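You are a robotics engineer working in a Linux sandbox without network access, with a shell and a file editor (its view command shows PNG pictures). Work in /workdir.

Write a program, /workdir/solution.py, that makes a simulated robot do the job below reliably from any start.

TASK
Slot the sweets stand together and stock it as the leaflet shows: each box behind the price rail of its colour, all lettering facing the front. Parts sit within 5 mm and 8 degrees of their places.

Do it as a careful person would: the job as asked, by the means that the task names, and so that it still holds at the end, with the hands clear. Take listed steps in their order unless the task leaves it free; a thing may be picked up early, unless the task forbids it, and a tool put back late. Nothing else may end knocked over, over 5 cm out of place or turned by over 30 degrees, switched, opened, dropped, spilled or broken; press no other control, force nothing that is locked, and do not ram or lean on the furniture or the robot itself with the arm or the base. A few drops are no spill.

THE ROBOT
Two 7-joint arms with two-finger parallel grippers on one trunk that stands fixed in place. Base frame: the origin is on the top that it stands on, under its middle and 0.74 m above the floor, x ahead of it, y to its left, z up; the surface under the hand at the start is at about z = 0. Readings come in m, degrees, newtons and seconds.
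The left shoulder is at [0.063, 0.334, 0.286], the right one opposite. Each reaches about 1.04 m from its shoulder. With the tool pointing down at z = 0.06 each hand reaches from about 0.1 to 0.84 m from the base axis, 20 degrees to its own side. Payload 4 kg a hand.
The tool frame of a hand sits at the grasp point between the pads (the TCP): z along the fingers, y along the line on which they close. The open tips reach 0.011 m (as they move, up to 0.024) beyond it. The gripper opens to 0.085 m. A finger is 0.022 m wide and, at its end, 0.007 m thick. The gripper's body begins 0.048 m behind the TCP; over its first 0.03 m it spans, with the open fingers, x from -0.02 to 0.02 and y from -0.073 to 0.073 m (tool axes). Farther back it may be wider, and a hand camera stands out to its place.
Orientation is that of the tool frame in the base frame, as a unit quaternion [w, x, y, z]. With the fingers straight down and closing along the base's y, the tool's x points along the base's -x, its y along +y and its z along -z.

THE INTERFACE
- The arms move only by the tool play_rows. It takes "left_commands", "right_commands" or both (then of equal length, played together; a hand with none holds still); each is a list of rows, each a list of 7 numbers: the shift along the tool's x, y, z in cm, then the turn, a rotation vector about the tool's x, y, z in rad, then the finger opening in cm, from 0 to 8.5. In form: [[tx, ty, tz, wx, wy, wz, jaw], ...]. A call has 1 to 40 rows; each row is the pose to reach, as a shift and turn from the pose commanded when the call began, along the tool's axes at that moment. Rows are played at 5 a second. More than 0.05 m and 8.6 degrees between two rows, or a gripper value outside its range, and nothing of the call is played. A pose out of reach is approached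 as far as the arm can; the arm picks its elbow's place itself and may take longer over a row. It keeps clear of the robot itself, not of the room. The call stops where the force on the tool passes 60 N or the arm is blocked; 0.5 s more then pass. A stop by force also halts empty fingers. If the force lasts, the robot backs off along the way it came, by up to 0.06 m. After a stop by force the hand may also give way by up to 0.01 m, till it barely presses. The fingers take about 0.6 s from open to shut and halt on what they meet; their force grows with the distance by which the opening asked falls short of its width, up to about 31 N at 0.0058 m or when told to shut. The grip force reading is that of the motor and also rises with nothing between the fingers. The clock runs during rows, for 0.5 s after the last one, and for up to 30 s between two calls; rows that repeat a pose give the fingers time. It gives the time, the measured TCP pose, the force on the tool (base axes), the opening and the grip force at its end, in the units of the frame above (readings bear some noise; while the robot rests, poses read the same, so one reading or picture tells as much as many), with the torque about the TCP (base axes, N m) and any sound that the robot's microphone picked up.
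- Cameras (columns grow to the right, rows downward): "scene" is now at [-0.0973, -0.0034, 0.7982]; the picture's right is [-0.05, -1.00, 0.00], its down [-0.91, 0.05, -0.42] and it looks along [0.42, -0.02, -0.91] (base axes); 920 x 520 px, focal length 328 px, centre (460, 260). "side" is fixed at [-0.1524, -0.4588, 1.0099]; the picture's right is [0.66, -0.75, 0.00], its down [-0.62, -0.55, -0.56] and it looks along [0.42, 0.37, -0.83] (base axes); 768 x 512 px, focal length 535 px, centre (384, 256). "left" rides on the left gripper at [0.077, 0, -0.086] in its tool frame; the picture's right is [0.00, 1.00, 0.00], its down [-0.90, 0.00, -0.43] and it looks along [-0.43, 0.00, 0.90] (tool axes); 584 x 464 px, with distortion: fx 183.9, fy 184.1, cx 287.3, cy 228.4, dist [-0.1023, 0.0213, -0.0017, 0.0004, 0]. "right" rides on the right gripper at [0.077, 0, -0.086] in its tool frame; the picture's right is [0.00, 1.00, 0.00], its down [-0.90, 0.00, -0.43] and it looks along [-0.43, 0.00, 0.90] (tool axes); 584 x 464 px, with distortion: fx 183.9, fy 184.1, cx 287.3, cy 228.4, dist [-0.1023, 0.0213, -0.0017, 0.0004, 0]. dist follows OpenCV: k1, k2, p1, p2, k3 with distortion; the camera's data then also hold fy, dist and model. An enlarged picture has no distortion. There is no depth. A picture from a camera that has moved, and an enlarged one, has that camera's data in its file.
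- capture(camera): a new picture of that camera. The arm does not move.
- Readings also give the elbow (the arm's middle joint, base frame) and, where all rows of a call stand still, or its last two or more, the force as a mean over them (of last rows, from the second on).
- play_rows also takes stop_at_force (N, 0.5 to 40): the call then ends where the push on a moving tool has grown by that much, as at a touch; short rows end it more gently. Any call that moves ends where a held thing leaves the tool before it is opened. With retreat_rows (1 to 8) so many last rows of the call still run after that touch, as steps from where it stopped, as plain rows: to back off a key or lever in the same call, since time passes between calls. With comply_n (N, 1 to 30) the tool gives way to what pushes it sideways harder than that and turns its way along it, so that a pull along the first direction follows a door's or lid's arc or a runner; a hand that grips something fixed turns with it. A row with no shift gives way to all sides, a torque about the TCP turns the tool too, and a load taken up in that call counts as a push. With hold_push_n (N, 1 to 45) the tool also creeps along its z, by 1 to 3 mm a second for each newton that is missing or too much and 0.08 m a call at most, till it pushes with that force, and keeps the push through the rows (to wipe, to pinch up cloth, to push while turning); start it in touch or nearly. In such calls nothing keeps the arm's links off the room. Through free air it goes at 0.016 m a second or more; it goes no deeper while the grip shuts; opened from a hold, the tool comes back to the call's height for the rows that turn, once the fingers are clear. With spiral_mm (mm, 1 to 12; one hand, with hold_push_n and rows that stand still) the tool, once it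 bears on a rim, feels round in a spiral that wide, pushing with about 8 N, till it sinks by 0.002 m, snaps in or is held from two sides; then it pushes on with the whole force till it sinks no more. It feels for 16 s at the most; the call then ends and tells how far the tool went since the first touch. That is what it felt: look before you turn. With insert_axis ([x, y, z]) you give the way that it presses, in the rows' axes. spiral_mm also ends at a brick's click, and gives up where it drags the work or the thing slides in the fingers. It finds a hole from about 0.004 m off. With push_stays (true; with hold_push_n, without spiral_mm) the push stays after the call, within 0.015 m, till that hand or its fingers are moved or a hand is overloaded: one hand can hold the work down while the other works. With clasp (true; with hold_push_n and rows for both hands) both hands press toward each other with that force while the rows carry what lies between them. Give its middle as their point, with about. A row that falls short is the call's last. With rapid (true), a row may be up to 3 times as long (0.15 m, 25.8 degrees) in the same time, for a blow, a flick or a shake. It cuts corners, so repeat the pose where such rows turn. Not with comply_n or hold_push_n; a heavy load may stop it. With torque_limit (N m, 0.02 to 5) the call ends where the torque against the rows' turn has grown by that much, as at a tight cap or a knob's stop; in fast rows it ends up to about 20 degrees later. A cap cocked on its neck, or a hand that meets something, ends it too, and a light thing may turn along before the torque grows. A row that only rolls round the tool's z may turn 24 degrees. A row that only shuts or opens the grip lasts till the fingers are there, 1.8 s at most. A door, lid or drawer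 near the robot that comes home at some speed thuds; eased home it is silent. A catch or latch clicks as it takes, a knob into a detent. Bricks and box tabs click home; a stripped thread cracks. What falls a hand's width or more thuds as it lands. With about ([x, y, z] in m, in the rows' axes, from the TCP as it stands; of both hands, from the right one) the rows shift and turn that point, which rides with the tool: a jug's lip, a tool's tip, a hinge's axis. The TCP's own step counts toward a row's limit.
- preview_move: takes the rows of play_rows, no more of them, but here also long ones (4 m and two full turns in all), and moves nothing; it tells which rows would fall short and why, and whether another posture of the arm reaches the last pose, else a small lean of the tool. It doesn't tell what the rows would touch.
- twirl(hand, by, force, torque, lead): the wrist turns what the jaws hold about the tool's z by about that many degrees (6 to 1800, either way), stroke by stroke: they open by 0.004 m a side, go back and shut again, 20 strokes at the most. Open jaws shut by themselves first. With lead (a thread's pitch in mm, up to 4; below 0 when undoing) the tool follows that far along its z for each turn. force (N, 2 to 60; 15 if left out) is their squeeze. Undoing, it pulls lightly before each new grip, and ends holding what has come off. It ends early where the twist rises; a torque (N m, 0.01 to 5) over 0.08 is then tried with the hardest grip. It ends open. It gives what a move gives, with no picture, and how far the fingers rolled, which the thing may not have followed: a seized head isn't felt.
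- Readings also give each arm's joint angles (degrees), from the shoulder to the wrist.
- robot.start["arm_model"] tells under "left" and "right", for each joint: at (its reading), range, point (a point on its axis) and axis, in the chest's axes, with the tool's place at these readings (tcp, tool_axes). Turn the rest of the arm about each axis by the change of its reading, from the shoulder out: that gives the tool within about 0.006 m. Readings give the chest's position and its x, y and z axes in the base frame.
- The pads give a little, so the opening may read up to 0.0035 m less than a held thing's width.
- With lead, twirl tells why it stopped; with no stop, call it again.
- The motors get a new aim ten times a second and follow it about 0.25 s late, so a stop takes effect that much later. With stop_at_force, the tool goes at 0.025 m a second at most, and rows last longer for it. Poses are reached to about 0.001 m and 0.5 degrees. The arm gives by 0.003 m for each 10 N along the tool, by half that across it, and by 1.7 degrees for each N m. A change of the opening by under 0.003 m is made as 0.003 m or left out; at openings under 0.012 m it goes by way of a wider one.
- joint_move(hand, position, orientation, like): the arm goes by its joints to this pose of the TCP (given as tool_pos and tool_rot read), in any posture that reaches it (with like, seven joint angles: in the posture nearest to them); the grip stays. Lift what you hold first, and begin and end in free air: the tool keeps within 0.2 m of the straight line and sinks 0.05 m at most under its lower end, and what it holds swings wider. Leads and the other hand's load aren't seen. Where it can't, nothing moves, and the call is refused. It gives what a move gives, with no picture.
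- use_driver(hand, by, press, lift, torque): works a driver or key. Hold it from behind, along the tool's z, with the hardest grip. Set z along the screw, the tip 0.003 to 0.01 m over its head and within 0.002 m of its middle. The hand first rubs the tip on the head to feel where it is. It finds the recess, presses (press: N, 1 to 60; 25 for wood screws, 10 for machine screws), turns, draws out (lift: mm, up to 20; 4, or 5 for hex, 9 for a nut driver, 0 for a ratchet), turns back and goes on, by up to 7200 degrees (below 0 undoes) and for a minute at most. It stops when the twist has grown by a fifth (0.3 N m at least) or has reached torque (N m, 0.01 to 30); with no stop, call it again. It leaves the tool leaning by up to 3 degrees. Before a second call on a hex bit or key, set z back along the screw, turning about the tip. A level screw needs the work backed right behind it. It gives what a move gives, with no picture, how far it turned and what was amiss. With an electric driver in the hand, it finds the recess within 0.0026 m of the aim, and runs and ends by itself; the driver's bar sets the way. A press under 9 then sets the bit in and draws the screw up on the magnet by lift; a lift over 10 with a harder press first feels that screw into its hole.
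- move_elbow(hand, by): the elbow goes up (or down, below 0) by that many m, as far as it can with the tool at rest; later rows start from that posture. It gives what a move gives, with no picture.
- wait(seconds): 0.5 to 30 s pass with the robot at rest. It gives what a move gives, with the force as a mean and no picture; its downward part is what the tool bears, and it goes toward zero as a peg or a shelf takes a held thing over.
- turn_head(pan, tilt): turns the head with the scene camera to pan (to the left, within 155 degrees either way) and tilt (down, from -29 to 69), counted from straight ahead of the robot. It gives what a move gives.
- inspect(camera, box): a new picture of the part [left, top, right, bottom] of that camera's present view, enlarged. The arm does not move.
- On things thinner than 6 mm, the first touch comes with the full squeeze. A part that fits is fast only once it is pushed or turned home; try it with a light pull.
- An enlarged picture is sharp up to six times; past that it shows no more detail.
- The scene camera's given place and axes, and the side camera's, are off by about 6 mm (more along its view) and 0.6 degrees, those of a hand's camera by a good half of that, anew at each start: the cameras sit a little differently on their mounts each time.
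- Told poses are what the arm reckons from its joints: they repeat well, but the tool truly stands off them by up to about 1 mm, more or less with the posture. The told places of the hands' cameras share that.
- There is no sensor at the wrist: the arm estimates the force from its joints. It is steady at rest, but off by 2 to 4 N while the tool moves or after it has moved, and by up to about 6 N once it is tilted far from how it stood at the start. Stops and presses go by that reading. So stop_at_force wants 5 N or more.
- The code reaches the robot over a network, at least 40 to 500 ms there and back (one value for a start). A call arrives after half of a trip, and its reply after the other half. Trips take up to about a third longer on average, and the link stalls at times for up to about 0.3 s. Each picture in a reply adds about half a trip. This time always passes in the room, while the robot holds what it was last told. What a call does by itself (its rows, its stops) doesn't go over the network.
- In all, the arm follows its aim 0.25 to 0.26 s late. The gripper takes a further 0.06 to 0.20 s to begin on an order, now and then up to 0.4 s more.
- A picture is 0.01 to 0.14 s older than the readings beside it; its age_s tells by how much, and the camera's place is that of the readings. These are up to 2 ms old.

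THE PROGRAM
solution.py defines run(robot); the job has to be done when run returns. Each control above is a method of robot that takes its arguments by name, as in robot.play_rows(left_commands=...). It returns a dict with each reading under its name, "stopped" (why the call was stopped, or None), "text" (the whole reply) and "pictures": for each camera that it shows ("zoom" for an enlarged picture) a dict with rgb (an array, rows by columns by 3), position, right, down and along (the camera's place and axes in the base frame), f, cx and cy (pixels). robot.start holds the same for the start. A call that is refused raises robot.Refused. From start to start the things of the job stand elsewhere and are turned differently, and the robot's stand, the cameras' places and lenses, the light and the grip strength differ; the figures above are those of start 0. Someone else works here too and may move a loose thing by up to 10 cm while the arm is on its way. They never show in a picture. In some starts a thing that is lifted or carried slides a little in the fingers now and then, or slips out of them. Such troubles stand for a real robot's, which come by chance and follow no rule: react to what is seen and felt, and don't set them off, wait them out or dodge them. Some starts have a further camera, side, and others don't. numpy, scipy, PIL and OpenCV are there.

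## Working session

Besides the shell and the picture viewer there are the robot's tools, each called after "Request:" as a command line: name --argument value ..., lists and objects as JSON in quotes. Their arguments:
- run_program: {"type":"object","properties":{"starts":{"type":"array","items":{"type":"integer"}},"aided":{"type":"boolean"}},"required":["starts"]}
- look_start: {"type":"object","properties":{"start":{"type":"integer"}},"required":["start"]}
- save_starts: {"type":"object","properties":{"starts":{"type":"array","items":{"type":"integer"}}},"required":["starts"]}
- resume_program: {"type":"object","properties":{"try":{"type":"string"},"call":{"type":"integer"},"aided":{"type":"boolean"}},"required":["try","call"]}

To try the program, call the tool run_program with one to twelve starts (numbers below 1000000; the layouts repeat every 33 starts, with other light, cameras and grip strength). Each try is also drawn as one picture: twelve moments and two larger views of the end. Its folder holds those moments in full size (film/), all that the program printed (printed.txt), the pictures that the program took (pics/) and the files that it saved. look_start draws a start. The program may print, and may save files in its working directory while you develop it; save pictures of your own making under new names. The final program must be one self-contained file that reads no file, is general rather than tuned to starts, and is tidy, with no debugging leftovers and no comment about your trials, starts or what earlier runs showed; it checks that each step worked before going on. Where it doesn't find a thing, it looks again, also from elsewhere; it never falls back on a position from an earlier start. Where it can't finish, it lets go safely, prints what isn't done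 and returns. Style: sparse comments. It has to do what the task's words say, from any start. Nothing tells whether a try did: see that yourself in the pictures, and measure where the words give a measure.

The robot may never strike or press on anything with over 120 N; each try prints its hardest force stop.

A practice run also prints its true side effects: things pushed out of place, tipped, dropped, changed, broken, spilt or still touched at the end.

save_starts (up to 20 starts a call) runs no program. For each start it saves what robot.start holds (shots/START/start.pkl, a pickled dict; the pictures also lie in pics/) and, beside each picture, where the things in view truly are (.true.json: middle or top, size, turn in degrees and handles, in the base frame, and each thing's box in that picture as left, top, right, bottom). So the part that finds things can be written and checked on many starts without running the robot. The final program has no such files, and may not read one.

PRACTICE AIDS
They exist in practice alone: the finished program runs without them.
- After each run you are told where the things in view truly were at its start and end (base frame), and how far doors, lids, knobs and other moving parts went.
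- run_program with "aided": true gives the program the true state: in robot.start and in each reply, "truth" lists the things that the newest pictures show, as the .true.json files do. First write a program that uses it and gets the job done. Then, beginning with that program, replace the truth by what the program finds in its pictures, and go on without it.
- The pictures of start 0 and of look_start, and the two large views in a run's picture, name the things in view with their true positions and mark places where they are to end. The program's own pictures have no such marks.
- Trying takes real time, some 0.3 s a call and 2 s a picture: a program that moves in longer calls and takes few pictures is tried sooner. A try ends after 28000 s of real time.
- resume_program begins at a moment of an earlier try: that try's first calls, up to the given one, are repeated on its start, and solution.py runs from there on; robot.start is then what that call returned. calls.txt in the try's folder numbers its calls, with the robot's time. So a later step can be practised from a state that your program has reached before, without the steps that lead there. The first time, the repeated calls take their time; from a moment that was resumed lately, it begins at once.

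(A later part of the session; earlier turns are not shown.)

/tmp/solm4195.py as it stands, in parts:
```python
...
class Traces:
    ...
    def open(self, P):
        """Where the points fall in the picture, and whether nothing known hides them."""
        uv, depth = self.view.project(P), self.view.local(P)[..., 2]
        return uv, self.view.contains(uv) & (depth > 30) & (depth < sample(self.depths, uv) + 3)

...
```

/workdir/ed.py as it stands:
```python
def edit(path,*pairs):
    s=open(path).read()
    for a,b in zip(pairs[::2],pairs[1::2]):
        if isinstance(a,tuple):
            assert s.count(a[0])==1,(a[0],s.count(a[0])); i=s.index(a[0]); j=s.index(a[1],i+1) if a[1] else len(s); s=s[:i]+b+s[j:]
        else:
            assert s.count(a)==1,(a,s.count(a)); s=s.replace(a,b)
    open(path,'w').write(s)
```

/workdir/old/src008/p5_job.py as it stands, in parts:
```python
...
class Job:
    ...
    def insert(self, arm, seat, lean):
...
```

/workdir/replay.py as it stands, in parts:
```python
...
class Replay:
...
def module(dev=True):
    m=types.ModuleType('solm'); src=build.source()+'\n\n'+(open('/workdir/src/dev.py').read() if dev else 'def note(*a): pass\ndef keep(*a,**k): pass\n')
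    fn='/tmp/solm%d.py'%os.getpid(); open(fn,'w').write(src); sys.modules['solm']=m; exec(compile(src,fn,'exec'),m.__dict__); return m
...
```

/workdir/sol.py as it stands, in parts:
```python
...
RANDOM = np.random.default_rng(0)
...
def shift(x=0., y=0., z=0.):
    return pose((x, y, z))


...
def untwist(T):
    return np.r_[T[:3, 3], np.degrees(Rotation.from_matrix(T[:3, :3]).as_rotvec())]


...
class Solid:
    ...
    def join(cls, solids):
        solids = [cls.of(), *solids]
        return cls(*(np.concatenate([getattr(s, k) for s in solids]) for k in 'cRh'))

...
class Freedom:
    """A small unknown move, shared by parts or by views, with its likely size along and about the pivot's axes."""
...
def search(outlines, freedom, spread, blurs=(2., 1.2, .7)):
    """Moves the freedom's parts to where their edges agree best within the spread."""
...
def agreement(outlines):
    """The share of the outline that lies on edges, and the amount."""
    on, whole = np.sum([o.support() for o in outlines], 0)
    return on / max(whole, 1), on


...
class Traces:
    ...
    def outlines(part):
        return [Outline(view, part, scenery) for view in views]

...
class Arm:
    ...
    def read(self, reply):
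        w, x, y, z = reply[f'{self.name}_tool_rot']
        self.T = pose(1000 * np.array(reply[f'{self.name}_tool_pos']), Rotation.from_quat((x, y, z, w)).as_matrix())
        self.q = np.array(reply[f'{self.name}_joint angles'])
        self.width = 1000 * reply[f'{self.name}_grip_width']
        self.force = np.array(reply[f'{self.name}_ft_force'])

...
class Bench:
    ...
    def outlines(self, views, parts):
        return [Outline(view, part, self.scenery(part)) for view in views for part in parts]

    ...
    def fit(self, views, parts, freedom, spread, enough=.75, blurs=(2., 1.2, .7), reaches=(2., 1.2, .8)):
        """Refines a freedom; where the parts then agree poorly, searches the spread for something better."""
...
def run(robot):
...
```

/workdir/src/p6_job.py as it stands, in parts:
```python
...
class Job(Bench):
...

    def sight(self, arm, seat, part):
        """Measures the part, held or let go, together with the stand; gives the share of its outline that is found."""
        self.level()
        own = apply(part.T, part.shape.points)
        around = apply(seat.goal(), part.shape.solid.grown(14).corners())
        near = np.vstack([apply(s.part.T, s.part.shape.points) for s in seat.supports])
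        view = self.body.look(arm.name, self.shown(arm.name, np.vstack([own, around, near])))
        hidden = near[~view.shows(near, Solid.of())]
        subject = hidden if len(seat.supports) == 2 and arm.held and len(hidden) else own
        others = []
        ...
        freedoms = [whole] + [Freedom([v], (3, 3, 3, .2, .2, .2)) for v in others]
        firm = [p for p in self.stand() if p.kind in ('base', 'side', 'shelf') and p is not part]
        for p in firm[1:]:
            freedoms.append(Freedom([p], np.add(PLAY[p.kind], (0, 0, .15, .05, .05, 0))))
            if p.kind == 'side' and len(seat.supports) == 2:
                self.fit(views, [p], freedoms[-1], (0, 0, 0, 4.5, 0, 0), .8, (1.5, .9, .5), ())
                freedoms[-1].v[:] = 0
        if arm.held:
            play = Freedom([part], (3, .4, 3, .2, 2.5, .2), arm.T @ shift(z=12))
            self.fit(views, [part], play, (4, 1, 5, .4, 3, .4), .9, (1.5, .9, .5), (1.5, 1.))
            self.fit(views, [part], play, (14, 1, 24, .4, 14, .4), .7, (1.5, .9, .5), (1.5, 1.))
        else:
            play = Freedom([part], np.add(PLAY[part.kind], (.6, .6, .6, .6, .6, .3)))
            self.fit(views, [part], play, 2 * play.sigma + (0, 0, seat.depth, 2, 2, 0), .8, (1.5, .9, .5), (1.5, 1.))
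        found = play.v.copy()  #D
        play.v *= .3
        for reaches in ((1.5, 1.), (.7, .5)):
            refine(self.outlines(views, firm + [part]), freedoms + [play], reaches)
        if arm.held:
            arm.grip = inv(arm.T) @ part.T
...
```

View /workdir/m.png

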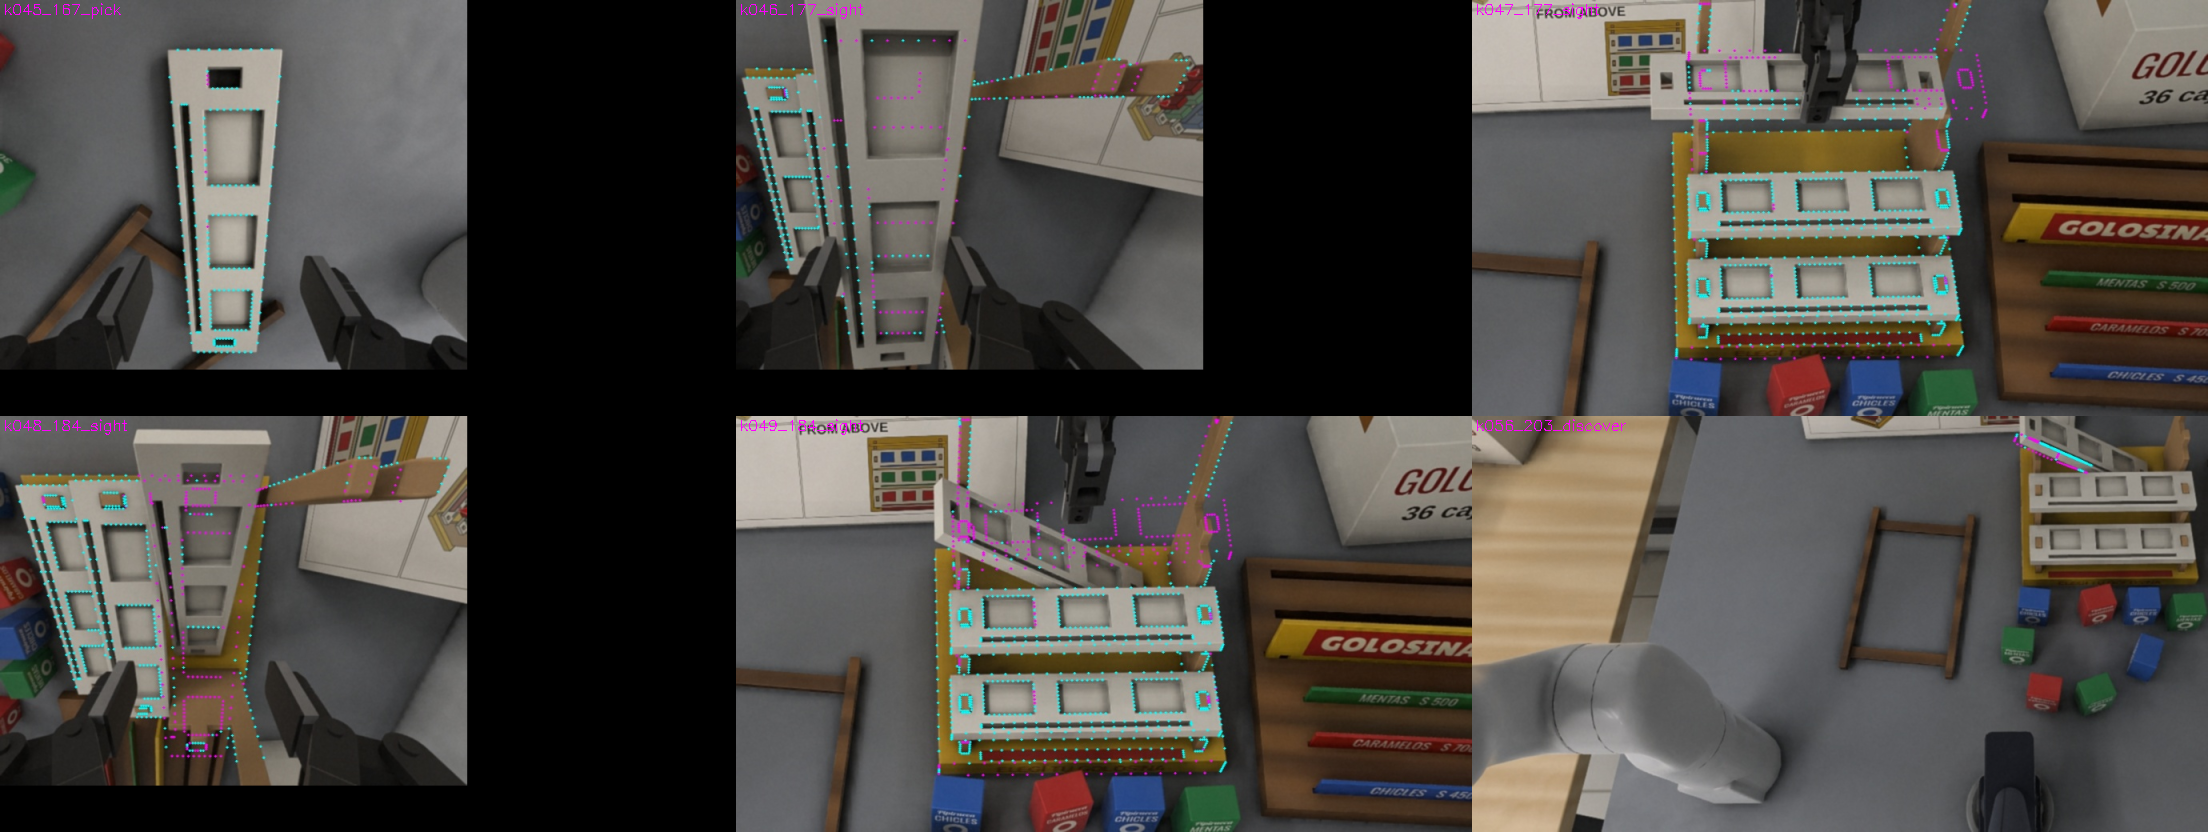

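```bash
cd /workdir; python3 t_hist.py runs/020_start150 shelf 160 170 | cut -c1-200; sed -n 160,172p runs/020_start150/calls.txt | cut -c1-200; cat t_hist.py
```

```text
169 play_rows [(2, 36.0, [137, 110, 10]), (0, -90.0, [346, -140, 46]), (0, -90.0, [405, -140, 82])] [([259, 328, 621], 66.3), ([140, 115, 76], 69.9)]
170 play_rows [(2, 36.0, [135, 108, 9]), (0, -90.0, [346, -140, 46]), (0, -90.0, [405, -140, 82])] [([259, 328, 621], 66.3), ([140, 119, 27], 69.9)]
160 326.9 s inspect
161 329.8 s joint_move
162 332.3 s joint_move
163 332.5 s inspect
164 334.5 s play_rows
165 337.3 s joint_move
166 339.9 s joint_move
167 340.0 s inspect
168 340.3 s preview_move
169 341.1 s play_rows
170 343.8 s play_rows
171 345.5 s play_rows
172 347.4 s play_rows
import pickle,sys,numpy as np
d,name_=sys.argv[1:3]; lo,hi=(int(a) for a in (sys.argv[3:5] or (0,9999)))
f=open(d+'/replies.pkl','rb'); n=-1; last=None
while True:
    try: name,k,r=pickle.load(f)
    except EOFError: break
    if 'refused' in r: continue
    n+=1
    t=r.get('truth')
    if t:
        things=t['things'] if isinstance(t,dict) else t
        e=[(x['tilt'],x['yaw'],[round(v*1000) for v in x['centre']]) for x in things if name_ in x['name']]
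        if e!=last and lo<=n<=hi: print(n,name,e,[ (np.round(np.array(r[h+'_tool_pos'])*1000).astype(int).tolist(),round(r[h+'_grip_width']*1000,1)) for h in ('left','right') if h+'_tool_pos' in r])
        last=e
```

```bash
cd /workdir; cat > /tmp/st.py <<'E'
import re,glob,sys,collections,numpy as np
res=collections.defaultdict(list)
for f in sorted(glob.glob('runs/01[4-9]*/log.txt')+glob.glob('runs/020*/log.txt')):
    L=open(f).read().split('\n'); kind=None; pend=[]
    for l in L:
        m=re.search(r'\] plan (.*?) (left|right) cost',l)
        if m: kind=m.group(1).split()[-1]
        if 'sight whole' in l: pend=[]
        m=re.search(r'keep \d+ sight \[(.*)\]',l)
        if m: pend.append([float(x) for x in m.group(1).split()])
        if '  deliver [' in l and pend:
            a=np.array(pend)
            n=a[:,1]/np.maximum(a[:,0],.01)
            res[kind].append((a[:,1].sum()/max(n.sum(),1),f.split('/')[1],l.split(']')[0],a[:,0].tolist()))
for k,v in res.items():
    v.sort()
    print(k,len(v),np.round(np.percentile([x[0] for x in v],[1,5,25,50]),2))
    for x in v[:7]: print('   ',round(x[0],2),*x[1:])
E
python3 /tmp/st.py
```

```text
side 103 [0.61 0.65 0.72 0.76]
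    0.59 017_start132 [100 251s 995s [0.66, 0.51]
    0.61 016_start102 [44 132s 478s [0.69, 0.51]
    0.61 015_start81 [136 331s 1202s [0.69, 0.55, 0.58]
    0.62 015_start71 [43 115s 414s [0.64, 0.6]
    0.64 016_start99 [68 172s 621s [0.63, 0.65]
    0.65 016_start104 [43 125s 472s [0.67, 0.63]
    0.66 016_start99 [47 133s 481s [0.73, 0.52]
shelf 153 [0.87 0.93 0.96 0.98]
    0.37 020_start150 [177 355s 1365s [0.45, 0.31]
    0.84 019_start136 [180 389s 1417s [0.83, 0.84]
    0.9 019_start139 [139 265s 1026s [0.88, 0.91]
    0.9 017_start115 [204 443s 1760s [0.97, 0.86]
    0.91 017_start117 [187 383s 1519s [0.92, 0.9]
    0.91 016_start110 [137 256s 1014s [0.81, 1.0]
    0.92 015_start70 [203 444s 1635s [0.95, 0.89]
header 50 [0.76 0.78 0.81 0.85]
    0.75 020_start146 [155 355s 1375s [0.57, 0.78]
    0.77 015_start76 [326 793s 3024s [0.72, 0.78]
    0.78 017_start111 [342 770s 2940s [0.77, 0.78]
    0.79 016_start110 [159 292s 1144s [0.81, 0.79]
    0.79 019_start139 [161 298s 1174s [0.62, 0.82]
    0.8 017_start112 [297 599s 2322s [0.69, 0.82]
    0.8 020_start145 [213 422s 1644s [0.84, 0.79]
rail 150 [0.63 0.67 0.73 0.78]
    0.62 016_start104 [245 476s 1759s [0.6, 0.64]
    0.63 017_start114 [314 646s 2563s [0.72, 0.6]
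    0.63 019_start137 [240 433s 1662s [0.66, 0.61]
    0.64 016_start108 [215 399s 1514s [1.0, 0.51]
    0.64 019_start139 [182 326s 1304s [0.79, 0.6]
    0.66 017_start115 [277 582s 2271s [0.68, 0.65]
    0.67 020_start141 [262 508s 1944s [1.0, 0.55]
box 411 [0.86 0.9  0.95 0.97]
    0.6 020_start146 [353 790s 2944s [0.6]
    0.68 016_start99 [255 545s 2026s [0.68]
    0.81 016_start104 [266 518s 1922s [0.81]
    0.82 017_start117 [408 800s 3153s [0.82]
    0.86 020_start151 [333 845s 3147s [0.86]
    0.87 020_start140 [376 731s 2788s [0.87]
    0.87 015_start71 [572 1080s 4595s [0.87]
```

```bash
cd /workdir; grep -n "^def \|^class " src/p2_vision.py; sed -n '/^class Traces/,$p' src/p2_vision.py
```

```text
14:def sample(image, uv):
21:def told_pose(picture):
26:class Camera:
52:class View:
135:class Outline:
201:class Freedom:
221:def search(outlines, freedom, spread, blurs=(2., 1.2, .7)):
237:def refine(outlines, freedoms, reaches=(2., 1.2, .8)):
268:def agreement(outlines):
274:def locate(part, view, scenery, spread, sigma=None):
284:def oblong(length, width, yaw, step):
296:def guesses(view, kind, colour, area, ignored, count):
330:def settle(kind, colour, T, view, scenery):
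355:def detect(view, kind, colour, area, scenery, ignored, count):
361:def grid(ys, zs):
365:def circle(z, radius):
376:def legibility(view, part, scenery):
391:def orient(part, views, scenery, likely, by_edges=False, trust=.02):
402:class Traces:
442:def lumps(traces, area, count):
451:def strewn(lump, count=4000):
459:def toppled(shape, last, count=4000):
468:def coverings(traces, shape, T):
497:def merit(result):
501:def resting(part, scenery):
514:def pick_out(kind, colour, views, rough, scenery, likely):
class Traces:
    """Where a view shows a colour that no known part accounts for."""

    def __init__(self, view, alike, area, scenery):
        self.view, self.colour, self.blurred, signs = view, next(iter(alike)), {}, []
        self.mm = view.f / view.eye[2]
        self.depths = cv2.erode(view.depths(scenery), np.ones((5, 5)))
        inner = view.depths(scenery.grown(-2))
        for colour, solid in alike.items():
            known, mask = view.depths(solid.grown(2)), view.mask(colour, area, scenery)
            known = cv2.dilate(np.uint8((known < FAR) & (known <= inner)), np.ones((5, 5)))
            sign = np.minimum((3 if colour in ('white', 'tan') else 8) * mask - 1.5, 1)
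            signs.append(np.where(known, np.minimum(sign, 0), sign))
        self.signs = cv2.morphologyEx(np.float32(np.max(signs, 0)), cv2.MORPH_CLOSE, self.square(8))

    def square(self, size):
        return np.ones((int(size * self.mm) | 1,) * 2)

    def exposed(self, P):
        """Where the points fall in the picture, and whether nothing known hides them."""
        uv, depth = self.view.project(P), self.view.local(P)[..., 2]
        return uv, self.view.contains(uv) & (depth > 30) & (depth < sample(self.depths, uv) + 3)

    def at(self, P, blur):
        """For each point: 1 where it may be of the part, less than 0 where it can't, 0 where it isn't shown."""
        if blur not in self.blurred:
            self.blurred = {blur: cv2.GaussianBlur(self.signs, (0, 0), blur * self.mm) if blur else
                            cv2.dilate(self.signs, self.square(5))}
        uv, shown = self.exposed(P)
        return sample(self.blurred[blur], uv) * shown

    def contour(self, P, normals, blur):
        """How well the picture bears out those of the edge points that lie on the silhouette."""
        uv, shown = self.exposed(P)
        facing = (normals * (self.view.eye - P)[..., None, :]).sum(-1)
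        inward = -unit((abs(facing[..., ::-1, None]) * normals).sum(-2) @ self.view.T[:3, :2])
        rise = (sample(self.view.slopes(self.colour, blur * self.mm), uv) * inward).sum(-1)
        return (np.tanh(2.5 * rise) - .25) * shown * (facing.prod(-1) < 0)


def lumps(traces, area, count):
    """The largest clouds of points at which the views agree that there is something."""
    P = np.stack(np.meshgrid(np.arange(*area[:2], 6.), np.arange(*area[2:], 6.), np.arange(2, 230, 6.), indexing='ij'), -1)
    votes = np.array([[t.at(layer, 0) for layer in P] for t in traces])
    labels, n = ndimage.label(np.where(votes > 0, votes, 2 * votes).sum(0) > 1.3, np.ones((3, 3, 3)))
    sizes = np.bincount(labels.ravel(), np.exp(-P[..., 2] / 70).ravel(), n + 1)[1:]
    return [P[labels == i + 1] for i in np.argsort(-sizes)[:count] if sizes[i] > 10]


def strewn(lump, count=4000):
    """Poses of a part's middle in the lump, turned anyhow but mostly square to the table."""
    square = Rotation.create_group('O')[RANDOM.integers(24, size=count)]
    spin = Rotation.from_rotvec(RANDOM.normal(size=(count, 3)) * RANDOM.choice((0, .5), (count, 1)) * (1, 1, 0)) \
        * Rotation.from_rotvec(np.outer(RANDOM.uniform(0, np.pi, count), Z))
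    return twist(np.c_[lump[RANDOM.integers(len(lump), size=(count, 3))].mean(1), np.degrees((spin * square).as_rotvec())])


def toppled(shape, last, count=4000):
    """Poses of a part's middle after it has come straight down from the last pose and rolled over."""
    roll = np.outer(RANDOM.uniform(-100, 100, count), np.eye(6)[3 + shape.size[:2].argmax()])
    scatter = RANDOM.normal(size=(count, 6)) * (22, 22, 0, 3, 3, 10)
    T = pose(last[:3, 3]) @ twist(scatter) @ pose(R=last[:3, :3]) @ twist(roll)
    T[:, 2, 3] = RANDOM.uniform(0, 25, count) - (T[:, 2, :3] @ shape.solid.corners().T).min(1)
    return T @ pose(shape.centre)


def coverings(traces, shape, T):
    """From many poses of its middle, a few at which the shape covers the traces and has its silhouette on edges."""
    skin, faces = shape.solid.skin(140)
    some = RANDOM.permutation(len(shape.points))[:130]
    corners, jumps, middle = shape.solid.corners(), Rotation.create_group('O'), T[:, :3, 3].mean(0)
    jumps = jumps[abs(abs(jumps.as_matrix()) @ shape.size - shape.size).max(1) < 30].as_rotvec(degrees=True)

    def score(T, blur):
        R = T[:, :3, :3].transpose(0, 2, 1)
        P, E, C = ((points - shape.centre) @ R + T[:, None, :3, 3] for points in (skin, shape.points[some], corners))
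        total = .02 * np.minimum(C[..., 2].min(1) + 1, 0)
        for t in traces:
            total += (t.at(P, blur) * np.maximum(faces @ R @ unit(t.view.eye - middle), 0)).mean(1)
            if blur < 5:
                total += t.contour(E, shape.normals[some] @ R[:, None], blur).mean(1)
        return total

    for blur, kept, rounds in ((6., 80, 4), (3., 40, 5), (1.5, 16, 8), (.7, 8, 6)):
        T = T[np.argsort(-score(T, blur))[:kept]]
        for _ in range(rounds):
            steps = RANDOM.normal(size=(kept, 32, 6)) * blur * shape.per_mm * RANDOM.choice((0, .6, 2), (kept, 32, 6))
            steps[:, :12] = 0
            steps[:, 1:4, 3:] = jumps[RANDOM.integers(len(jumps), size=(kept, 3))]
            steps[:, 4:12, :3] = np.eye(3)[shape.size.argmax()] * RANDOM.normal(size=(kept, 8, 1)) * shape.size.max() / 7
            trials = T[:, None] @ twist(steps.reshape(-1, 6)).reshape(kept, -1, 4, 4)
            T = trials[np.arange(kept), score(trials.reshape(-1, 4, 4), blur).reshape(kept, -1).argmax(1)]
    return T[np.argsort(-score(T, .7))[:3]] @ pose(-shape.centre)


def merit(result):
    return (result[1] - .4) * result[2]


def resting(part, scenery):
    """Poses near the part's own in which it rests squarely on the table or on the scenery."""
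    R, centre = part.T[:3, :3], part.centre()
    i = abs(R[2]).argmax()
    square = pose(centre) @ aligning(R[:, i] * np.sign(R[2, i]), Z) @ pose(-centre) @ part.T
    for level in np.unique(np.round(np.r_[0, scenery.corners()[:, 2].reshape(-1, 8).max(1)], 1)):
        T = shift(z=level - part.shape.solid.at(square).corners()[:, 2].min()) @ square
        solid = part.shape.solid.at(T)
        gap = solid.gap(scenery)
        if norm(solid.corners() - part.solid().corners(), axis=1).max() < 7 and -2.5 < gap and (level == 0 or gap < .5):
            yield T


def pick_out(kind, colour, views, rough, scenery, likely):
    """Fits a part, however it lies, from the best of the rough poses; gives it and its agreement."""
    eyes = [view.T for view in views]

    def outlines(part):
        return [Outline(view, part, scenery) for view in views]

    def fitted(part, freedom):
        """Lets each view give a little, as no two cameras quite agree."""
        slack = [Freedom([view], np.repeat((norm(view.eye - part.centre()) / 250, .1), 3), pose(part.centre()))
                 for view in views]
        for reaches in ((3., 2.), (1.4, 1., .8)):
            refine(outlines(part), [freedom] + slack, reaches)
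        orient(part, views, scenery, likely, True)
        result = (part, *agreement(outlines(part)))
        for view, T in zip(views, eyes):
            view.T = T
        return result

    results = []
    for T in rough:
        part = Part(kind, colour, T)
        for spread in (4, 2):
            orient(part, views, scenery, likely, True)
            freedom = Freedom.of(part, spread * part.shape.per_mm)
            search(outlines(part), freedom, freedom.sigma)
            refine(outlines(part), [freedom])
        results.append(fitted(part, Freedom.of(part, 3 * part.shape.per_mm)))
    best = max(results, key=merit)
    level = [Part(kind, colour, T) for T in itertools.islice(resting(best[0], scenery), 3 * (best[1] > .4))]
    level = [fitted(part, Freedom([part], (2, 2, 0, 0, 0, 2), pose(part.centre()))) for part in level]
    note('    free', np.round(untwist(best[0].T)), '%.2f/%d' % best[1:], 'gap %.1f' % best[0].solid().gap(scenery), 'level', ['%.2f/%d d%.1f' % (*r[1:], norm(r[0].solid().corners() - best[0].solid().corners(), axis=1).max()) for r in level])  #D
    sunk = max(0, -best[0].solid().gap(scenery), -best[0].solid().corners()[:, 2].min())
    return max((r for r in level if r[2] > best[2] * (.95 - .06 * sunk)), key=merit, default=best)
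```

```bash
cd /workdir; python3 t_hist.py runs/020_start150 shelf 0 170 | cut -c1-150 | awk 'NR<4 || /^1[3-7][0-9] /' | tail -12; sed -n 198,283p src/p2_vision.py; cat /tmp/rp.py; cat replay.py; cat build.py; cat mkdt.sh
```

```text
147 play_rows [(4, 37.0, [155, 131, 12]), (0, -90.0, [346, -141, 46]), (28, -124.0, [444, 24, 58])] [([448, 29, 68], 55.9), ([259, -328, 621], 0.0)]
148 play_rows [(4, 37.0, [155, 131, 12]), (0, -90.0, [346, -141, 46]), (28, -124.0, [444, 24, 118])] [([447, 28, 128], 55.9), ([259, -328, 621], 0.0)]
149 play_rows [(4, 37.0, [155, 131, 12]), (0, -90.0, [346, -141, 46]), (28, -124.0, [444, 24, 218])] [([447, 29, 228], 55.9), ([259, -328, 621], 0.0)]
150 play_rows [(4, 37.0, [155, 131, 12]), (0, -90.0, [346, -141, 46]), (1, -90.0, [386, -141, 242])] [([386, -141, 254], 55.9), ([259, -329, 621], 0.0
151 play_rows [(4, 37.0, [155, 131, 12]), (0, -90.0, [346, -141, 46]), (1, -90.0, [386, -142, 143])] [([386, -142, 154], 55.9), ([259, -328, 621], 0.0
153 inspect [(4, 37.0, [155, 131, 12]), (0, -90.0, [346, -141, 46]), (1, -90.0, [386, -141, 143])] []
154 play_rows [(4, 37.0, [155, 131, 12]), (0, -90.0, [346, -141, 46]), (2, -90.0, [405, -143, 104])] [([405, -143, 116], 55.9), ([259, -328, 621], 0.0
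155 play_rows [(4, 37.0, [155, 131, 12]), (0, -90.0, [346, -141, 46]), (2, -90.0, [405, -143, 97])] [([405, -142, 109], 55.9), ([259, -328, 621], 0.0)
156 play_rows [(4, 37.0, [155, 131, 12]), (0, -90.0, [346, -141, 46]), (0, -90.0, [406, -142, 82])] [([406, -142, 93], 55.9), ([259, -328, 621], 0.0)]
157 play_rows [(4, 37.0, [155, 131, 12]), (0, -90.0, [346, -140, 46]), (0, -90.0, [405, -140, 82])] [([405, -142, 92], 66.3), ([259, -328, 621], 0.0)]
169 play_rows [(2, 36.0, [137, 110, 10]), (0, -90.0, [346, -140, 46]), (0, -90.0, [405, -140, 82])] [([259, 328, 621], 66.3), ([140, 115, 76], 69.9)]
170 play_rows [(2, 36.0, [135, 108, 9]), (0, -90.0, [346, -140, 46]), (0, -90.0, [405, -140, 82])] [([259, 328, 621], 66.3), ([140, 119, 27], 69.9)]
        return float(self.weights @ (near * np.clip(3 * clear - .3, 0, 1))), float(self.weights.sum())


class Freedom:
    """A small unknown move, shared by parts or by views, with its likely size along and about the pivot's axes."""

    def __init__(self, members, sigma, pivot=None):
        self.members, self.sigma, self.v = members, np.array(sigma, float), np.zeros(6)
        self.pivots = [m.T if pivot is None else pivot for m in members]

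    @classmethod
    def of(cls, part, sigma):
        return cls([part], sigma, part.T @ shift(*part.shape.centre))

    def moves(self, v, i=0):
        return self.pivots[i] @ twist(v) @ inv(self.pivots[i])

    def take(self, v):
        for i, member in enumerate(self.members):
            member.T = self.moves(v, i) @ member.T
        self.v += v


def search(outlines, freedom, spread, blurs=(2., 1.2, .7)):
    """Moves the freedom's parts to where their edges agree best within the spread."""
    spread = np.array(spread, float)
    best = np.zeros((1, 6))
    for i, blur in enumerate(blurs):
        if i == 0:
            v = RANDOM.uniform(-1, 1, (3000, 6)) * spread * RANDOM.choice([.4, 1, 1], (3000, 1))
        else:
            v = best[RANDOM.integers(len(best), size=900)] + RANDOM.normal(size=(900, 6)) * spread * .2 / i ** 1.5
        v = np.vstack([best, v])
        score = sum(o.score(freedom.moves(v), blur) for o in outlines)
        score *= 1 - .03 * ((v / np.maximum(spread, 1e-3)) ** 2).sum(1)
        best = v[np.argsort(-score)[:10]]
    freedom.take(best[0])


def refine(outlines, freedoms, reaches=(2., 1.2, .8)):
    """Robust least squares of the freedoms on the edges found."""
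    outlines = [o for o in outlines if len(o.points)]
    prior = 1 / np.maximum(np.concatenate([f.sigma for f in freedoms]), 1e-3) ** 2
    for reach in reaches if outlines else ():
        rows, offs, clears, sigmas, scales = [], [], [], [], []
        for o in outlines:
            view, P = o.view, o.world()
            c = view.local(P)
            pull = np.c_[o.normals, -(o.normals * c[:, :2]).sum(1) / c[:, 2]] * view.f / c[:, 2:] @ view.T[:3, :3].T
            J = np.zeros((len(P), len(freedoms), 6))
            for k, freedom in enumerate(freedoms):
                for member, F in zip(freedom.members, freedom.pivots):
                    if member is o.part or member is view:
                        row = np.c_[pull @ F[:3, :3], np.radians(np.cross(P - F[:3, 3], pull)) @ F[:3, :3]]
                        J[:, k] += -row if member is view else row
            off, clear = o.match(reach)
            rows.append(J.reshape(len(P), -1))
            offs.append(off)
            clears.append(clear * o.weights)
            sigmas.append(np.hypot(.5, .25 * view.f / c[:, 2]))
            scales.append(np.maximum(.5, .4 * reach * view.f / c[:, 2]))
        J, off, clear, sigma, scale = map(np.concatenate, (rows, offs, clears, sigmas, scales))
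        sofar, step = np.concatenate([f.v for f in freedoms]), np.zeros(len(prior))
        for _ in range(6):
            w = clear / sigma ** 2 / (1 + ((off - J @ step) / scale) ** 2) ** 1.5
            step = np.linalg.solve(J.T * w @ J + np.diag(prior), J.T @ (w * off) - prior * sofar)
        for freedom, v in zip(freedoms, step.reshape(-1, 6)):
            freedom.take(v)


def agreement(outlines):
    """The share of the outline that lies on edges, and the amount."""
    on, whole = np.sum([o.support() for o in outlines], 0)
    return on / max(whole, 1), on


def locate(part, view, scenery, spread, sigma=None):
    """Fits a part that is within the spread of where it is thought to be."""
    sigma = spread if sigma is None else sigma
    freedom = Freedom([part], sigma, pose(part.centre())) if part.fallen() else Freedom.of(part, sigma)
    search([Outline(view, part, scenery)], freedom, spread)
    for reaches in ((2., 1.4), (1., .8)):
        refine([Outline(view, part, scenery)], [freedom], reaches)
    return agreement([Outline(view, part, scenery)])


import sys; sys.path.insert(0,'/workdir')
import replay
R=replay.Replay(sys.argv[1],int(sys.argv[2])); replay.fresh(); m=replay.module()
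exec(open('/workdir/'+sys.argv[3]).read(),m.__dict__)
# keep the old behaviour until the given call so that the recorded calls still match
lv=m.Bench.level
def level(self,lean=None):
    if lean is None or m._N[0]>=int(sys.argv[4]): return lv(self,lean)
    es={s:s.error(s.part.T) for s in self.seats if s.part}
    for s,e in es.items():
        if s.kind=='side': e[3]=lean
        s.part.T=s.nearest(s.part.T)@m.twist(e*m.np.greater(m.PLAY[s.kind],0))
m.Bench.level=level
m.run(R)
"""python3 replay.py runs/NNN_startS [maxcall]: runs the present code against the recorded replies, in out/"""
import sys,os,pickle,glob,cv2,shutil,types
sys.path.insert(0,'/workdir')
import build
class Diverged(BaseException): pass
def records(d):
    f=open(d+'/replies.pkl','rb'); out=[]
    while True:
        try: out.append(pickle.load(f))
        except EOFError: break
    pics=sorted(p for p in glob.glob(d+'/pics/*.png'))
    for name,k,r in out:
        for c,p in r.get('pictures',{}).items():
            m=[x for x in pics if x.endswith('_'+c+'.png')]
            if m: p['file']=m[0]; pics.remove(m[0])
    return out
def load(r):
    r=dict(r)
    if 'pictures' in r: r['pictures']={c:dict(p,rgb=cv2.imread(p['file'])[...,::-1].copy()) for c,p in r['pictures'].items() if 'file' in p}
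    return r
class Replay:
    class Refused(Exception): pass
    def __init__(s,d,limit=1e9):
        s.rec=records(os.path.abspath(d)); s.start=load(s.rec[0][2]); s.i=0; s.limit=limit
    def __getattr__(s,name):
        def f(**k):
            s.i+=1
            # moves that the new code leaves out or adds are passed over
            while name in('inspect','capture') and s.i<len(s.rec) and s.rec[s.i][0] not in('inspect','capture') and LOOSE: s.i+=1
            if s.i>=len(s.rec) or s.i>s.limit: raise Diverged('end of record')
            if s.rec[s.i][0]!=name: raise Diverged(f'{s.i}: {name} but recorded {s.rec[s.i][0]}')
            r=s.rec[s.i][2]
            if 'refused' in r: raise s.Refused(r['refused'])
            return load(r)
        return f
LOOSE=False
def module(dev=True):
    m=types.ModuleType('solm'); src=build.source()+'\n\n'+(open('/workdir/src/dev.py').read() if dev else 'def note(*a): pass\ndef keep(*a,**k): pass\n')
    fn='/tmp/solm%d.py'%os.getpid(); open(fn,'w').write(src); sys.modules['solm']=m; exec(compile(src,fn,'exec'),m.__dict__); return m
def fresh():
    shutil.rmtree('/workdir/out',ignore_errors=True); os.makedirs('/workdir/out'); os.chdir('/workdir/out')
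def views(m,d):
    """all enlarged pictures of a run as (call, camera name, View), and the Body"""
    R=Replay(d); body=m.Body(R); out=[]; n=0
    for name,k,r in R.rec[1:]:
        if 'refused' in r: continue
        n+=1
        if 'left_tool_pos' in r:
            for a in body.arms: a.read(r)
        if name=='inspect': out.append((n,k['camera'],m.View(load(r)['pictures']['zoom'],body.cameras[k['camera']],*body.blockers())))
    return out,body
if __name__=='__main__':
    R=Replay(sys.argv[1],int(sys.argv[2]) if len(sys.argv)>2 else 1e9); fresh(); m=module(); m.run(R)
import sys,re,glob
def source(dev=True):
    s='\n\n'.join(open(f).read() for f in sorted(glob.glob('/workdir/src/p*.py')))
    if not dev: s=''.join(l for l in s.splitlines(True) if not l.rstrip().endswith('#D'))
    return s
if __name__=='__main__':
    mode=sys.argv[1] if len(sys.argv)>1 else 'dev'
    if mode=='final': open('/workdir/solution.py','w').write(source(False))
    else:
        open('/workdir/sol.py','w').write(source()+'\n\ndef note(*a): pass\ndef keep(*a,**k): pass\n')
        if mode!='lib': open('/workdir/solution.py','w').write(source()+'\n\n'+open('/workdir/src/dev.py').read()+(open(sys.argv[2]).read() if len(sys.argv)>2 else ''))
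#!/bin/bash
# mkdt.sh RUN SEED SPAN CHOICES
cat droptest.py > /tmp/dt.py
echo "SEED, SPAN, CHOICES = $2, $3, $4" >> /tmp/dt.py
cat >> /tmp/dt.py <<'PY'
_recover = Job.recover
def _capped(self):
    if _N[2] > 2300 or time.process_time() > 1100: raise RuntimeError('cap')
    return _recover(self)
Job.recover = _capped
PY
python3 build.py dev /tmp/dt.py; cp solution.py old/sol$1.py; rm -rf old/src$1; cp -r src old/src$1
```

```bash
cd /workdir; cat > /tmp/e.py <<'E'
from ed import edit
edit('src/p6_job.py',
'''            play = Freedom([part], (3, .4, 3, .2, 2.5, .2), arm.T @ shift(z=12))
            self.fit(views, [part], play, (4, 1, 5, .4, 3, .4), .9, (1.5, .9, .5), (1.5, 1.))
            self.fit(views, [part], play, (14, 1, 24, .4, 14, .4), .7, (1.5, .9, .5), (1.5, 1.))
''','''            play = self.in_hand(arm, views)
''',
'''    def sight(self, arm, seat, part):
''','''    def in_hand(self, arm, views):
        """Fits the held part, which may have slid between the fingers or been taken far from where it was meant to."""
        part = arm.held
        play = Freedom([part], (3, .4, 3, .2, 2.5, .2), arm.T @ shift(z=12))
        for spread, enough in (((4, 1, 5, .4, 3, .4), .9), ((14, 1, 24, .4, 14, .4), .7),
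                               ((.45 * part.shape.size.max(), .5, 4, .2, 3, .2), .66)):
            self.fit(views, [part], play, spread, enough, (1.5, .9, .5), (1.5, 1.))
        return play

    def sight(self, arm, seat, part):
''')
E
PYTHONPATH=/workdir python3 /tmp/e.py
cat > hk_slide.py <<'E'
_ih = Job.in_hand
def _old(self, arm, views):
    part = arm.held
    play = Freedom([part], (3, .4, 3, .2, 2.5, .2), arm.T @ shift(z=12))
    self.fit(views, [part], play, (4, 1, 5, .4, 3, .4), .9, (1.5, .9, .5), (1.5, 1.))
    self.fit(views, [part], play, (14, 1, 24, .4, 14, .4), .7, (1.5, .9, .5), (1.5, 1.))
    return play
def _t(self, arm, views):
    part = arm.held
    play = _old(self, arm, views)
    good, state = part.T, RANDOM.bit_generator.state
    s0 = agreement(self.outlines(views, [part]))[0]
    out = []
    for d in ((0, 18, -18) if part.kind == 'box' else (0, 25, -45)):
        part.T = arm.T @ shift(d, 0, 0) @ inv(arm.T) @ good
        _old(self, arm, views)
        a = (untwist(inv(arm.T) @ part.T @ inv(good) @ arm.T)[0], agreement(self.outlines(views, [part]))[0])
        part.T = arm.T @ shift(d, 0, 0) @ inv(arm.T) @ good
        _ih(self, arm, views)
        out.append('d%d old %.1f/%.2f new %.1f/%.2f' % (d, *a, untwist(inv(arm.T) @ part.T @ inv(good) @ arm.T)[0], agreement(self.outlines(views, [part]))[0]))
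    print('HAND', _N[0], part.kind, len(views), '%.2f' % s0, ' | '.join(out), flush=True)
    part.T = good; RANDOM.bit_generator.state = state
    return play
Job.in_hand = _t
E
cat > rph.py <<'E'
import sys,os; sys.path.insert(0,'/workdir')
import replay
R=replay.Replay(sys.argv[1],int(sys.argv[2])); d='/tmp/out%d'%os.getpid(); os.makedirs(d); os.chdir(d); print(d); m=replay.module()
exec(open('/workdir/'+sys.argv[3]).read(),m.__dict__)
try: m.run(R)
except replay.Diverged as e: print('END',e)
E
grep -n "RANDOM =" src/*.py; cat droptest.py | head -60
(timeout 560 python3 rph.py runs/020_start150 178 hk_slide.py > /tmp/a150.txt 2>&1 &  timeout 560 python3 rph.py runs/018_start25 999 hk_slide.py > /tmp/a25.txt 2>&1; wait); cat /tmp/a150.txt /tmp/a25.txt; ls runs/018_start25 | head
```

```text
src/p1_geom.py:15:RANDOM = np.random.default_rng(0)


_start = Job.deliver
_rng, _done = [None], set()
def _deliver(self, arm, seat):
    i = self.seats.index(seat)
    if _rng[0] is None:
        _rng[0] = np.random.default_rng(int(abs(self.body.robot.start['right_tool_pos'][0]) * 1e4) + SEED)
        _rng.append([int(_rng[0].choice(c)) for c in CHOICES])
    rng = _rng[0]
    if i in _rng[1] and i not in _done:
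        _done.add(i)
        way = best_place(arm, self.room(arm), seat.goals(), arm.grasp, inv(arm.grip), [(0, arm.q)], .5)
        f = float(np.clip(rng.uniform(*SPAN), 0, 1))
        if way and f > 0:
            rise, postures, sink = route(arm, self.room(arm), way.posture)
            a = arm.kin.solve(shift(z=rise) @ arm.T, arm.q)[0][0]
            Q = np.vstack([np.linspace(arm.q, a, 1 + int(rise / 25))] + [np.linspace(p, q, 2 + int(abs(p - q).max() / 4)) for p, q in zip([a] + postures, postures)])
            self.go(arm, Q[int(f * (len(Q) - 1))])
        note('TEST drop', arm.held, round(f, 2), np.round(arm.held.centre()))
        jaw = arm.jaw
        self.body.play(arm, [shift(*(rng.normal(size=2) * 8), 5) @ arm.aim], jaw=arm.width + 5)
        self.body.set_jaw(arm, jaw)
    return _start(self, arm, seat)
Job.deliver = _deliver
/tmp/out6802
HAND 43 side 2 0.80 d0 old -0.2/0.79 new -0.2/0.79 | d25 old 24.1/0.58 new -0.3/0.79 | d-45 old -41.6/0.54 new -1.1/0.79
HAND 65 side 2 0.78 d0 old -0.1/0.79 new -0.1/0.79 | d25 old 24.9/0.43 new -0.2/0.81 | d-45 old -37.5/0.51 new -0.3/0.81
HAND 94 shelf 2 0.97 d0 old 0.0/0.97 new 0.0/0.97 | d25 old 24.4/0.51 new 0.0/0.97 | d-45 old -32.7/0.50 new 0.0/0.97
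HAND 153 shelf 2 0.96 d0 old -0.0/0.96 new -0.0/0.95 | d25 old 25.3/0.52 new -0.0/0.95 | d-45 old -32.8/0.49 new -0.0/0.96
HAND 177 shelf 2 0.37 d0 old -0.0/0.38 new 29.9/0.87 | d25 old 29.9/0.86 new 29.9/0.86 | d-45 old -42.0/0.27 new 29.9/0.86
               ^^^^^^^^^^^^^^^^^^^^^^^^^^^^^^^^
  File "/tmp/solm6802.py", line 1027, in play
    reply = self.call('play_rows', **self.rows(arm, batch, jaw), **options)
  File "/tmp/solm6802.py", line 1001, in call
    reply = getattr(self.robot, name)(**arguments)
  File "/tmp/solm6802.py", line 2620, in f
    try: r = getattr(s.r, name)(**k)
             ~~~~~~~~~~~~~~~~~~^^^^^
  File "/workdir/replay.py", line 30, in f
    if s.i>=len(s.rec) or s.i>s.limit: raise Diverged('end of record')
                                       ^^^^^^^^^^^^^^^^^^^^^^^^^^^^^^^
replay.Diverged: end of record

sim 358 s, real 45 s, cpu 49
Traceback (most recent call last):
  File "/workdir/rph.py", line 3, in <module>
    R=replay.Replay(sys.argv[1],int(sys.argv[2])); d='/tmp/out%d'%os.getpid(); os.makedirs(d); os.chdir(d); print(d); m=replay.module()
  File "/workdir/replay.py", line 24, in __init__
    s.rec=records(os.path.abspath(d)); s.start=load(s.rec[0][2]); s.i=0; s.limit=limit
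          ~~~~~~~^^^^^^^^^^^^^^^^^^^^
  File "/workdir/replay.py", line 7, in records
    f=open(d+'/replies.pkl','rb'); out=[]
FileNotFoundError: [Errno 2] No such file or directory: '/workdir/runs/018_start25/replies.pkl'
calls.txt
film
film.png
pics
printed.txt
solution.py
```

```bash
cd /workdir; (timeout 570 python3 rph.py runs/020_start141 999 hk_slide.py > /tmp/a1.txt 2>&1 &  timeout 570 python3 rph.py runs/020_start146 999 hk_slide.py > /tmp/a2.txt 2>&1; wait); grep -h "HAND\|Diverged:" /tmp/a1.txt /tmp/a2.txt
```

```text
HAND 43 side 2 0.75 d0 old 0.1/0.78 new 0.1/0.79 | d25 old 25.0/0.40 new 0.1/0.79 | d-45 old -36.4/0.42 new 0.1/0.78
HAND 63 side 2 0.75 d0 old 0.0/0.76 new 0.0/0.75 | d25 old 25.4/0.59 new -0.1/0.74 | d-45 old -42.3/0.49 new -0.1/0.74
HAND 111 shelf 2 1.00 d0 old -0.0/1.00 new -0.0/1.00 | d25 old 16.5/0.53 new -0.0/1.00 | d-45 old -61.9/0.49 new -0.0/1.00
HAND 161 shelf 2 0.98 d0 old 0.0/0.98 new 0.0/0.98 | d25 old 24.8/0.49 new 0.0/0.97 | d-45 old -62.1/0.46 new 0.0/0.98
HAND 200 shelf 2 0.99 d0 old 0.0/0.99 new 0.0/0.99 | d25 old 0.0/0.99 new 0.0/0.99 | d-45 old -50.4/0.41 new -59.7/0.51
HAND 221 header 2 0.85 d0 old 0.0/0.89 new 0.0/0.88 | d25 old 22.1/0.49 new 0.0/0.91 | d-45 old -41.3/0.38 new 0.0/0.91
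HAND 242 rail 2 0.68 d0 old -0.1/0.71 new 0.1/0.82 | d25 old 25.5/0.55 new -0.1/0.71 | d-45 old -33.0/0.52 new -0.2/0.71
HAND 262 rail 2 0.66 d0 old -1.3/0.68 new -1.4/0.70 | d25 old 25.3/0.48 new -1.4/0.68 | d-45 old -41.2/0.53 new -1.4/0.70
HAND 280 rail 2 0.75 d0 old -0.2/0.75 new -0.2/0.78 | d25 old 24.4/0.56 new -0.5/0.86 | d-45 old -41.8/0.56 new -0.7/0.86
HAND 300 box 1 0.97 d0 old 0.2/0.97 new 0.2/0.97 | d18 old -0.4/0.92 new 1.4/0.94 | d-18 old -6.4/0.85 new -2.9/0.91
HAND 361 box 1 1.00 d0 old -0.4/0.99 new -0.3/0.99 | d18 old -0.3/1.00 new 0.9/1.00 | d-18 old -9.5/0.88 new -3.4/0.96
HAND 383 box 1 0.97 d0 old 0.1/0.97 new 0.2/0.97 | d18 old 0.2/0.96 new 0.9/0.97 | d-18 old -4.2/0.97 new -2.1/0.96
HAND 401 box 1 0.98 d0 old -0.0/0.98 new -0.0/0.98 | d18 old 0.7/0.98 new 0.7/0.97 | d-18 old -0.1/0.98 new -0.2/0.98
HAND 419 box 1 0.97 d0 old -0.0/0.97 new -0.0/0.97 | d18 old 2.0/0.68 new 0.3/0.97 | d-18 old -0.8/0.96 new -0.3/0.97
HAND 438 box 1 1.00 d0 old 0.0/1.00 new 0.0/1.00 | d18 old -0.5/1.00 new 0.7/1.00 | d-18 old -6.2/0.97 new -2.5/1.00
HAND 506 box 1 0.97 d0 old -0.1/0.97 new -0.3/0.97 | d18 old -0.0/0.97 new 0.6/0.97 | d-18 old -4.1/0.97 new -1.9/0.96
HAND 529 box 1 0.95 d0 old 0.0/0.95 new 0.0/0.95 | d18 old 0.1/0.95 new 0.2/0.95 | d-18 old -0.9/0.95 new -0.2/0.95
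HAND 547 box 1 0.94 d0 old 0.0/0.94 new 0.1/0.96 | d18 old -0.1/0.97 new 1.0/0.97 | d-18 old -6.3/0.94 new -2.3/0.97
HAND 44 side 3 0.72 d0 old -0.0/0.71 new -0.0/0.74 | d25 old 8.9/0.43 new -0.0/0.73 | d-45 old -45.8/0.32 new -0.1/0.72
HAND 66 side 2 0.74 d0 old -0.0/0.74 new -0.0/0.74 | d25 old 0.3/0.73 new 27.9/0.22 | d-45 old -28.9/0.20 new -47.0/0.15
HAND 88 shelf 2 0.99 d0 old 0.0/0.99 new 0.0/0.99 | d25 old 25.7/0.50 new 0.0/0.99 | d-45 old -32.4/0.52 new -0.0/0.99
HAND 112 shelf 2 0.95 d0 old -0.0/0.95 new -0.0/0.95 | d25 old 26.1/0.44 new -0.0/0.95 | d-45 old -33.6/0.41 new -0.1/0.95
HAND 135 shelf 2 0.94 d0 old -0.0/0.94 new -0.0/0.94 | d25 old 16.9/0.54 new -0.0/0.94 | d-45 old -52.5/0.44 new -0.0/0.94
HAND 155 header 2 0.76 d0 old -0.1/0.77 new -0.0/0.77 | d25 old 21.6/0.37 new -0.1/0.77 | d-45 old -45.2/0.30 new -0.0/0.77
HAND 176 rail 2 0.67 d0 old -0.1/0.69 new -0.1/0.70 | d25 old 24.0/0.48 new -0.1/0.69 | d-45 old -27.8/0.56 new -17.8/0.53
HAND 198 rail 2 0.76 d0 old -0.0/0.76 new 0.0/0.77 | d25 old 23.9/0.52 new -0.0/0.85 | d-45 old -38.5/0.56 new -0.1/0.77
HAND 273 rail 2 0.97 d0 old 0.2/0.95 new 0.2/0.96 | d25 old 10.8/0.76 new 9.8/0.75 | d-45 old -29.0/0.62 new -18.0/0.73
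HAND 293 rail 2 0.77 d0 old -0.0/0.79 new -0.1/0.77 | d25 old 25.1/0.53 new -0.1/0.79 | d-45 old -40.9/0.56 new 0.1/0.82
HAND 316 box 1 0.92 d0 old 0.2/0.94 new 0.2/0.94 | d18 old 0.2/0.97 new 1.3/0.94 | d-18 old -7.0/0.90 new -3.3/0.96
HAND 334 box 1 0.96 d0 old -0.0/0.96 new -0.1/0.96 | d18 old 0.1/0.96 new 0.2/0.96 | d-18 old -0.5/0.96 new -0.3/0.96
HAND 353 box 1 1.00 d0 old 0.0/1.00 new 0.2/1.00 | d18 old 0.0/1.00 new 0.3/1.00 | d-18 old -0.5/1.00 new -0.0/1.00
HAND 358 box 1 0.88 d0 old -0.0/0.85 new 0.0/0.85 | d18 old 3.0/0.75 new 0.3/0.80 | d-18 old -0.4/0.80 new -0.3/0.77
HAND 363 box 1 0.88 d0 old -0.0/0.88 new -0.0/0.88 | d18 old 3.3/0.83 new 0.1/0.88 | d-18 old -2.1/1.00 new -0.9/0.83
HAND 381 box 1 0.98 d0 old 0.2/0.98 new 0.3/0.98 | d18 old 0.5/0.97 new 0.4/0.98 | d-18 old -0.6/0.98 new -0.3/0.98
replay.Diverged: 400: joint_move but recorded play_rows
```

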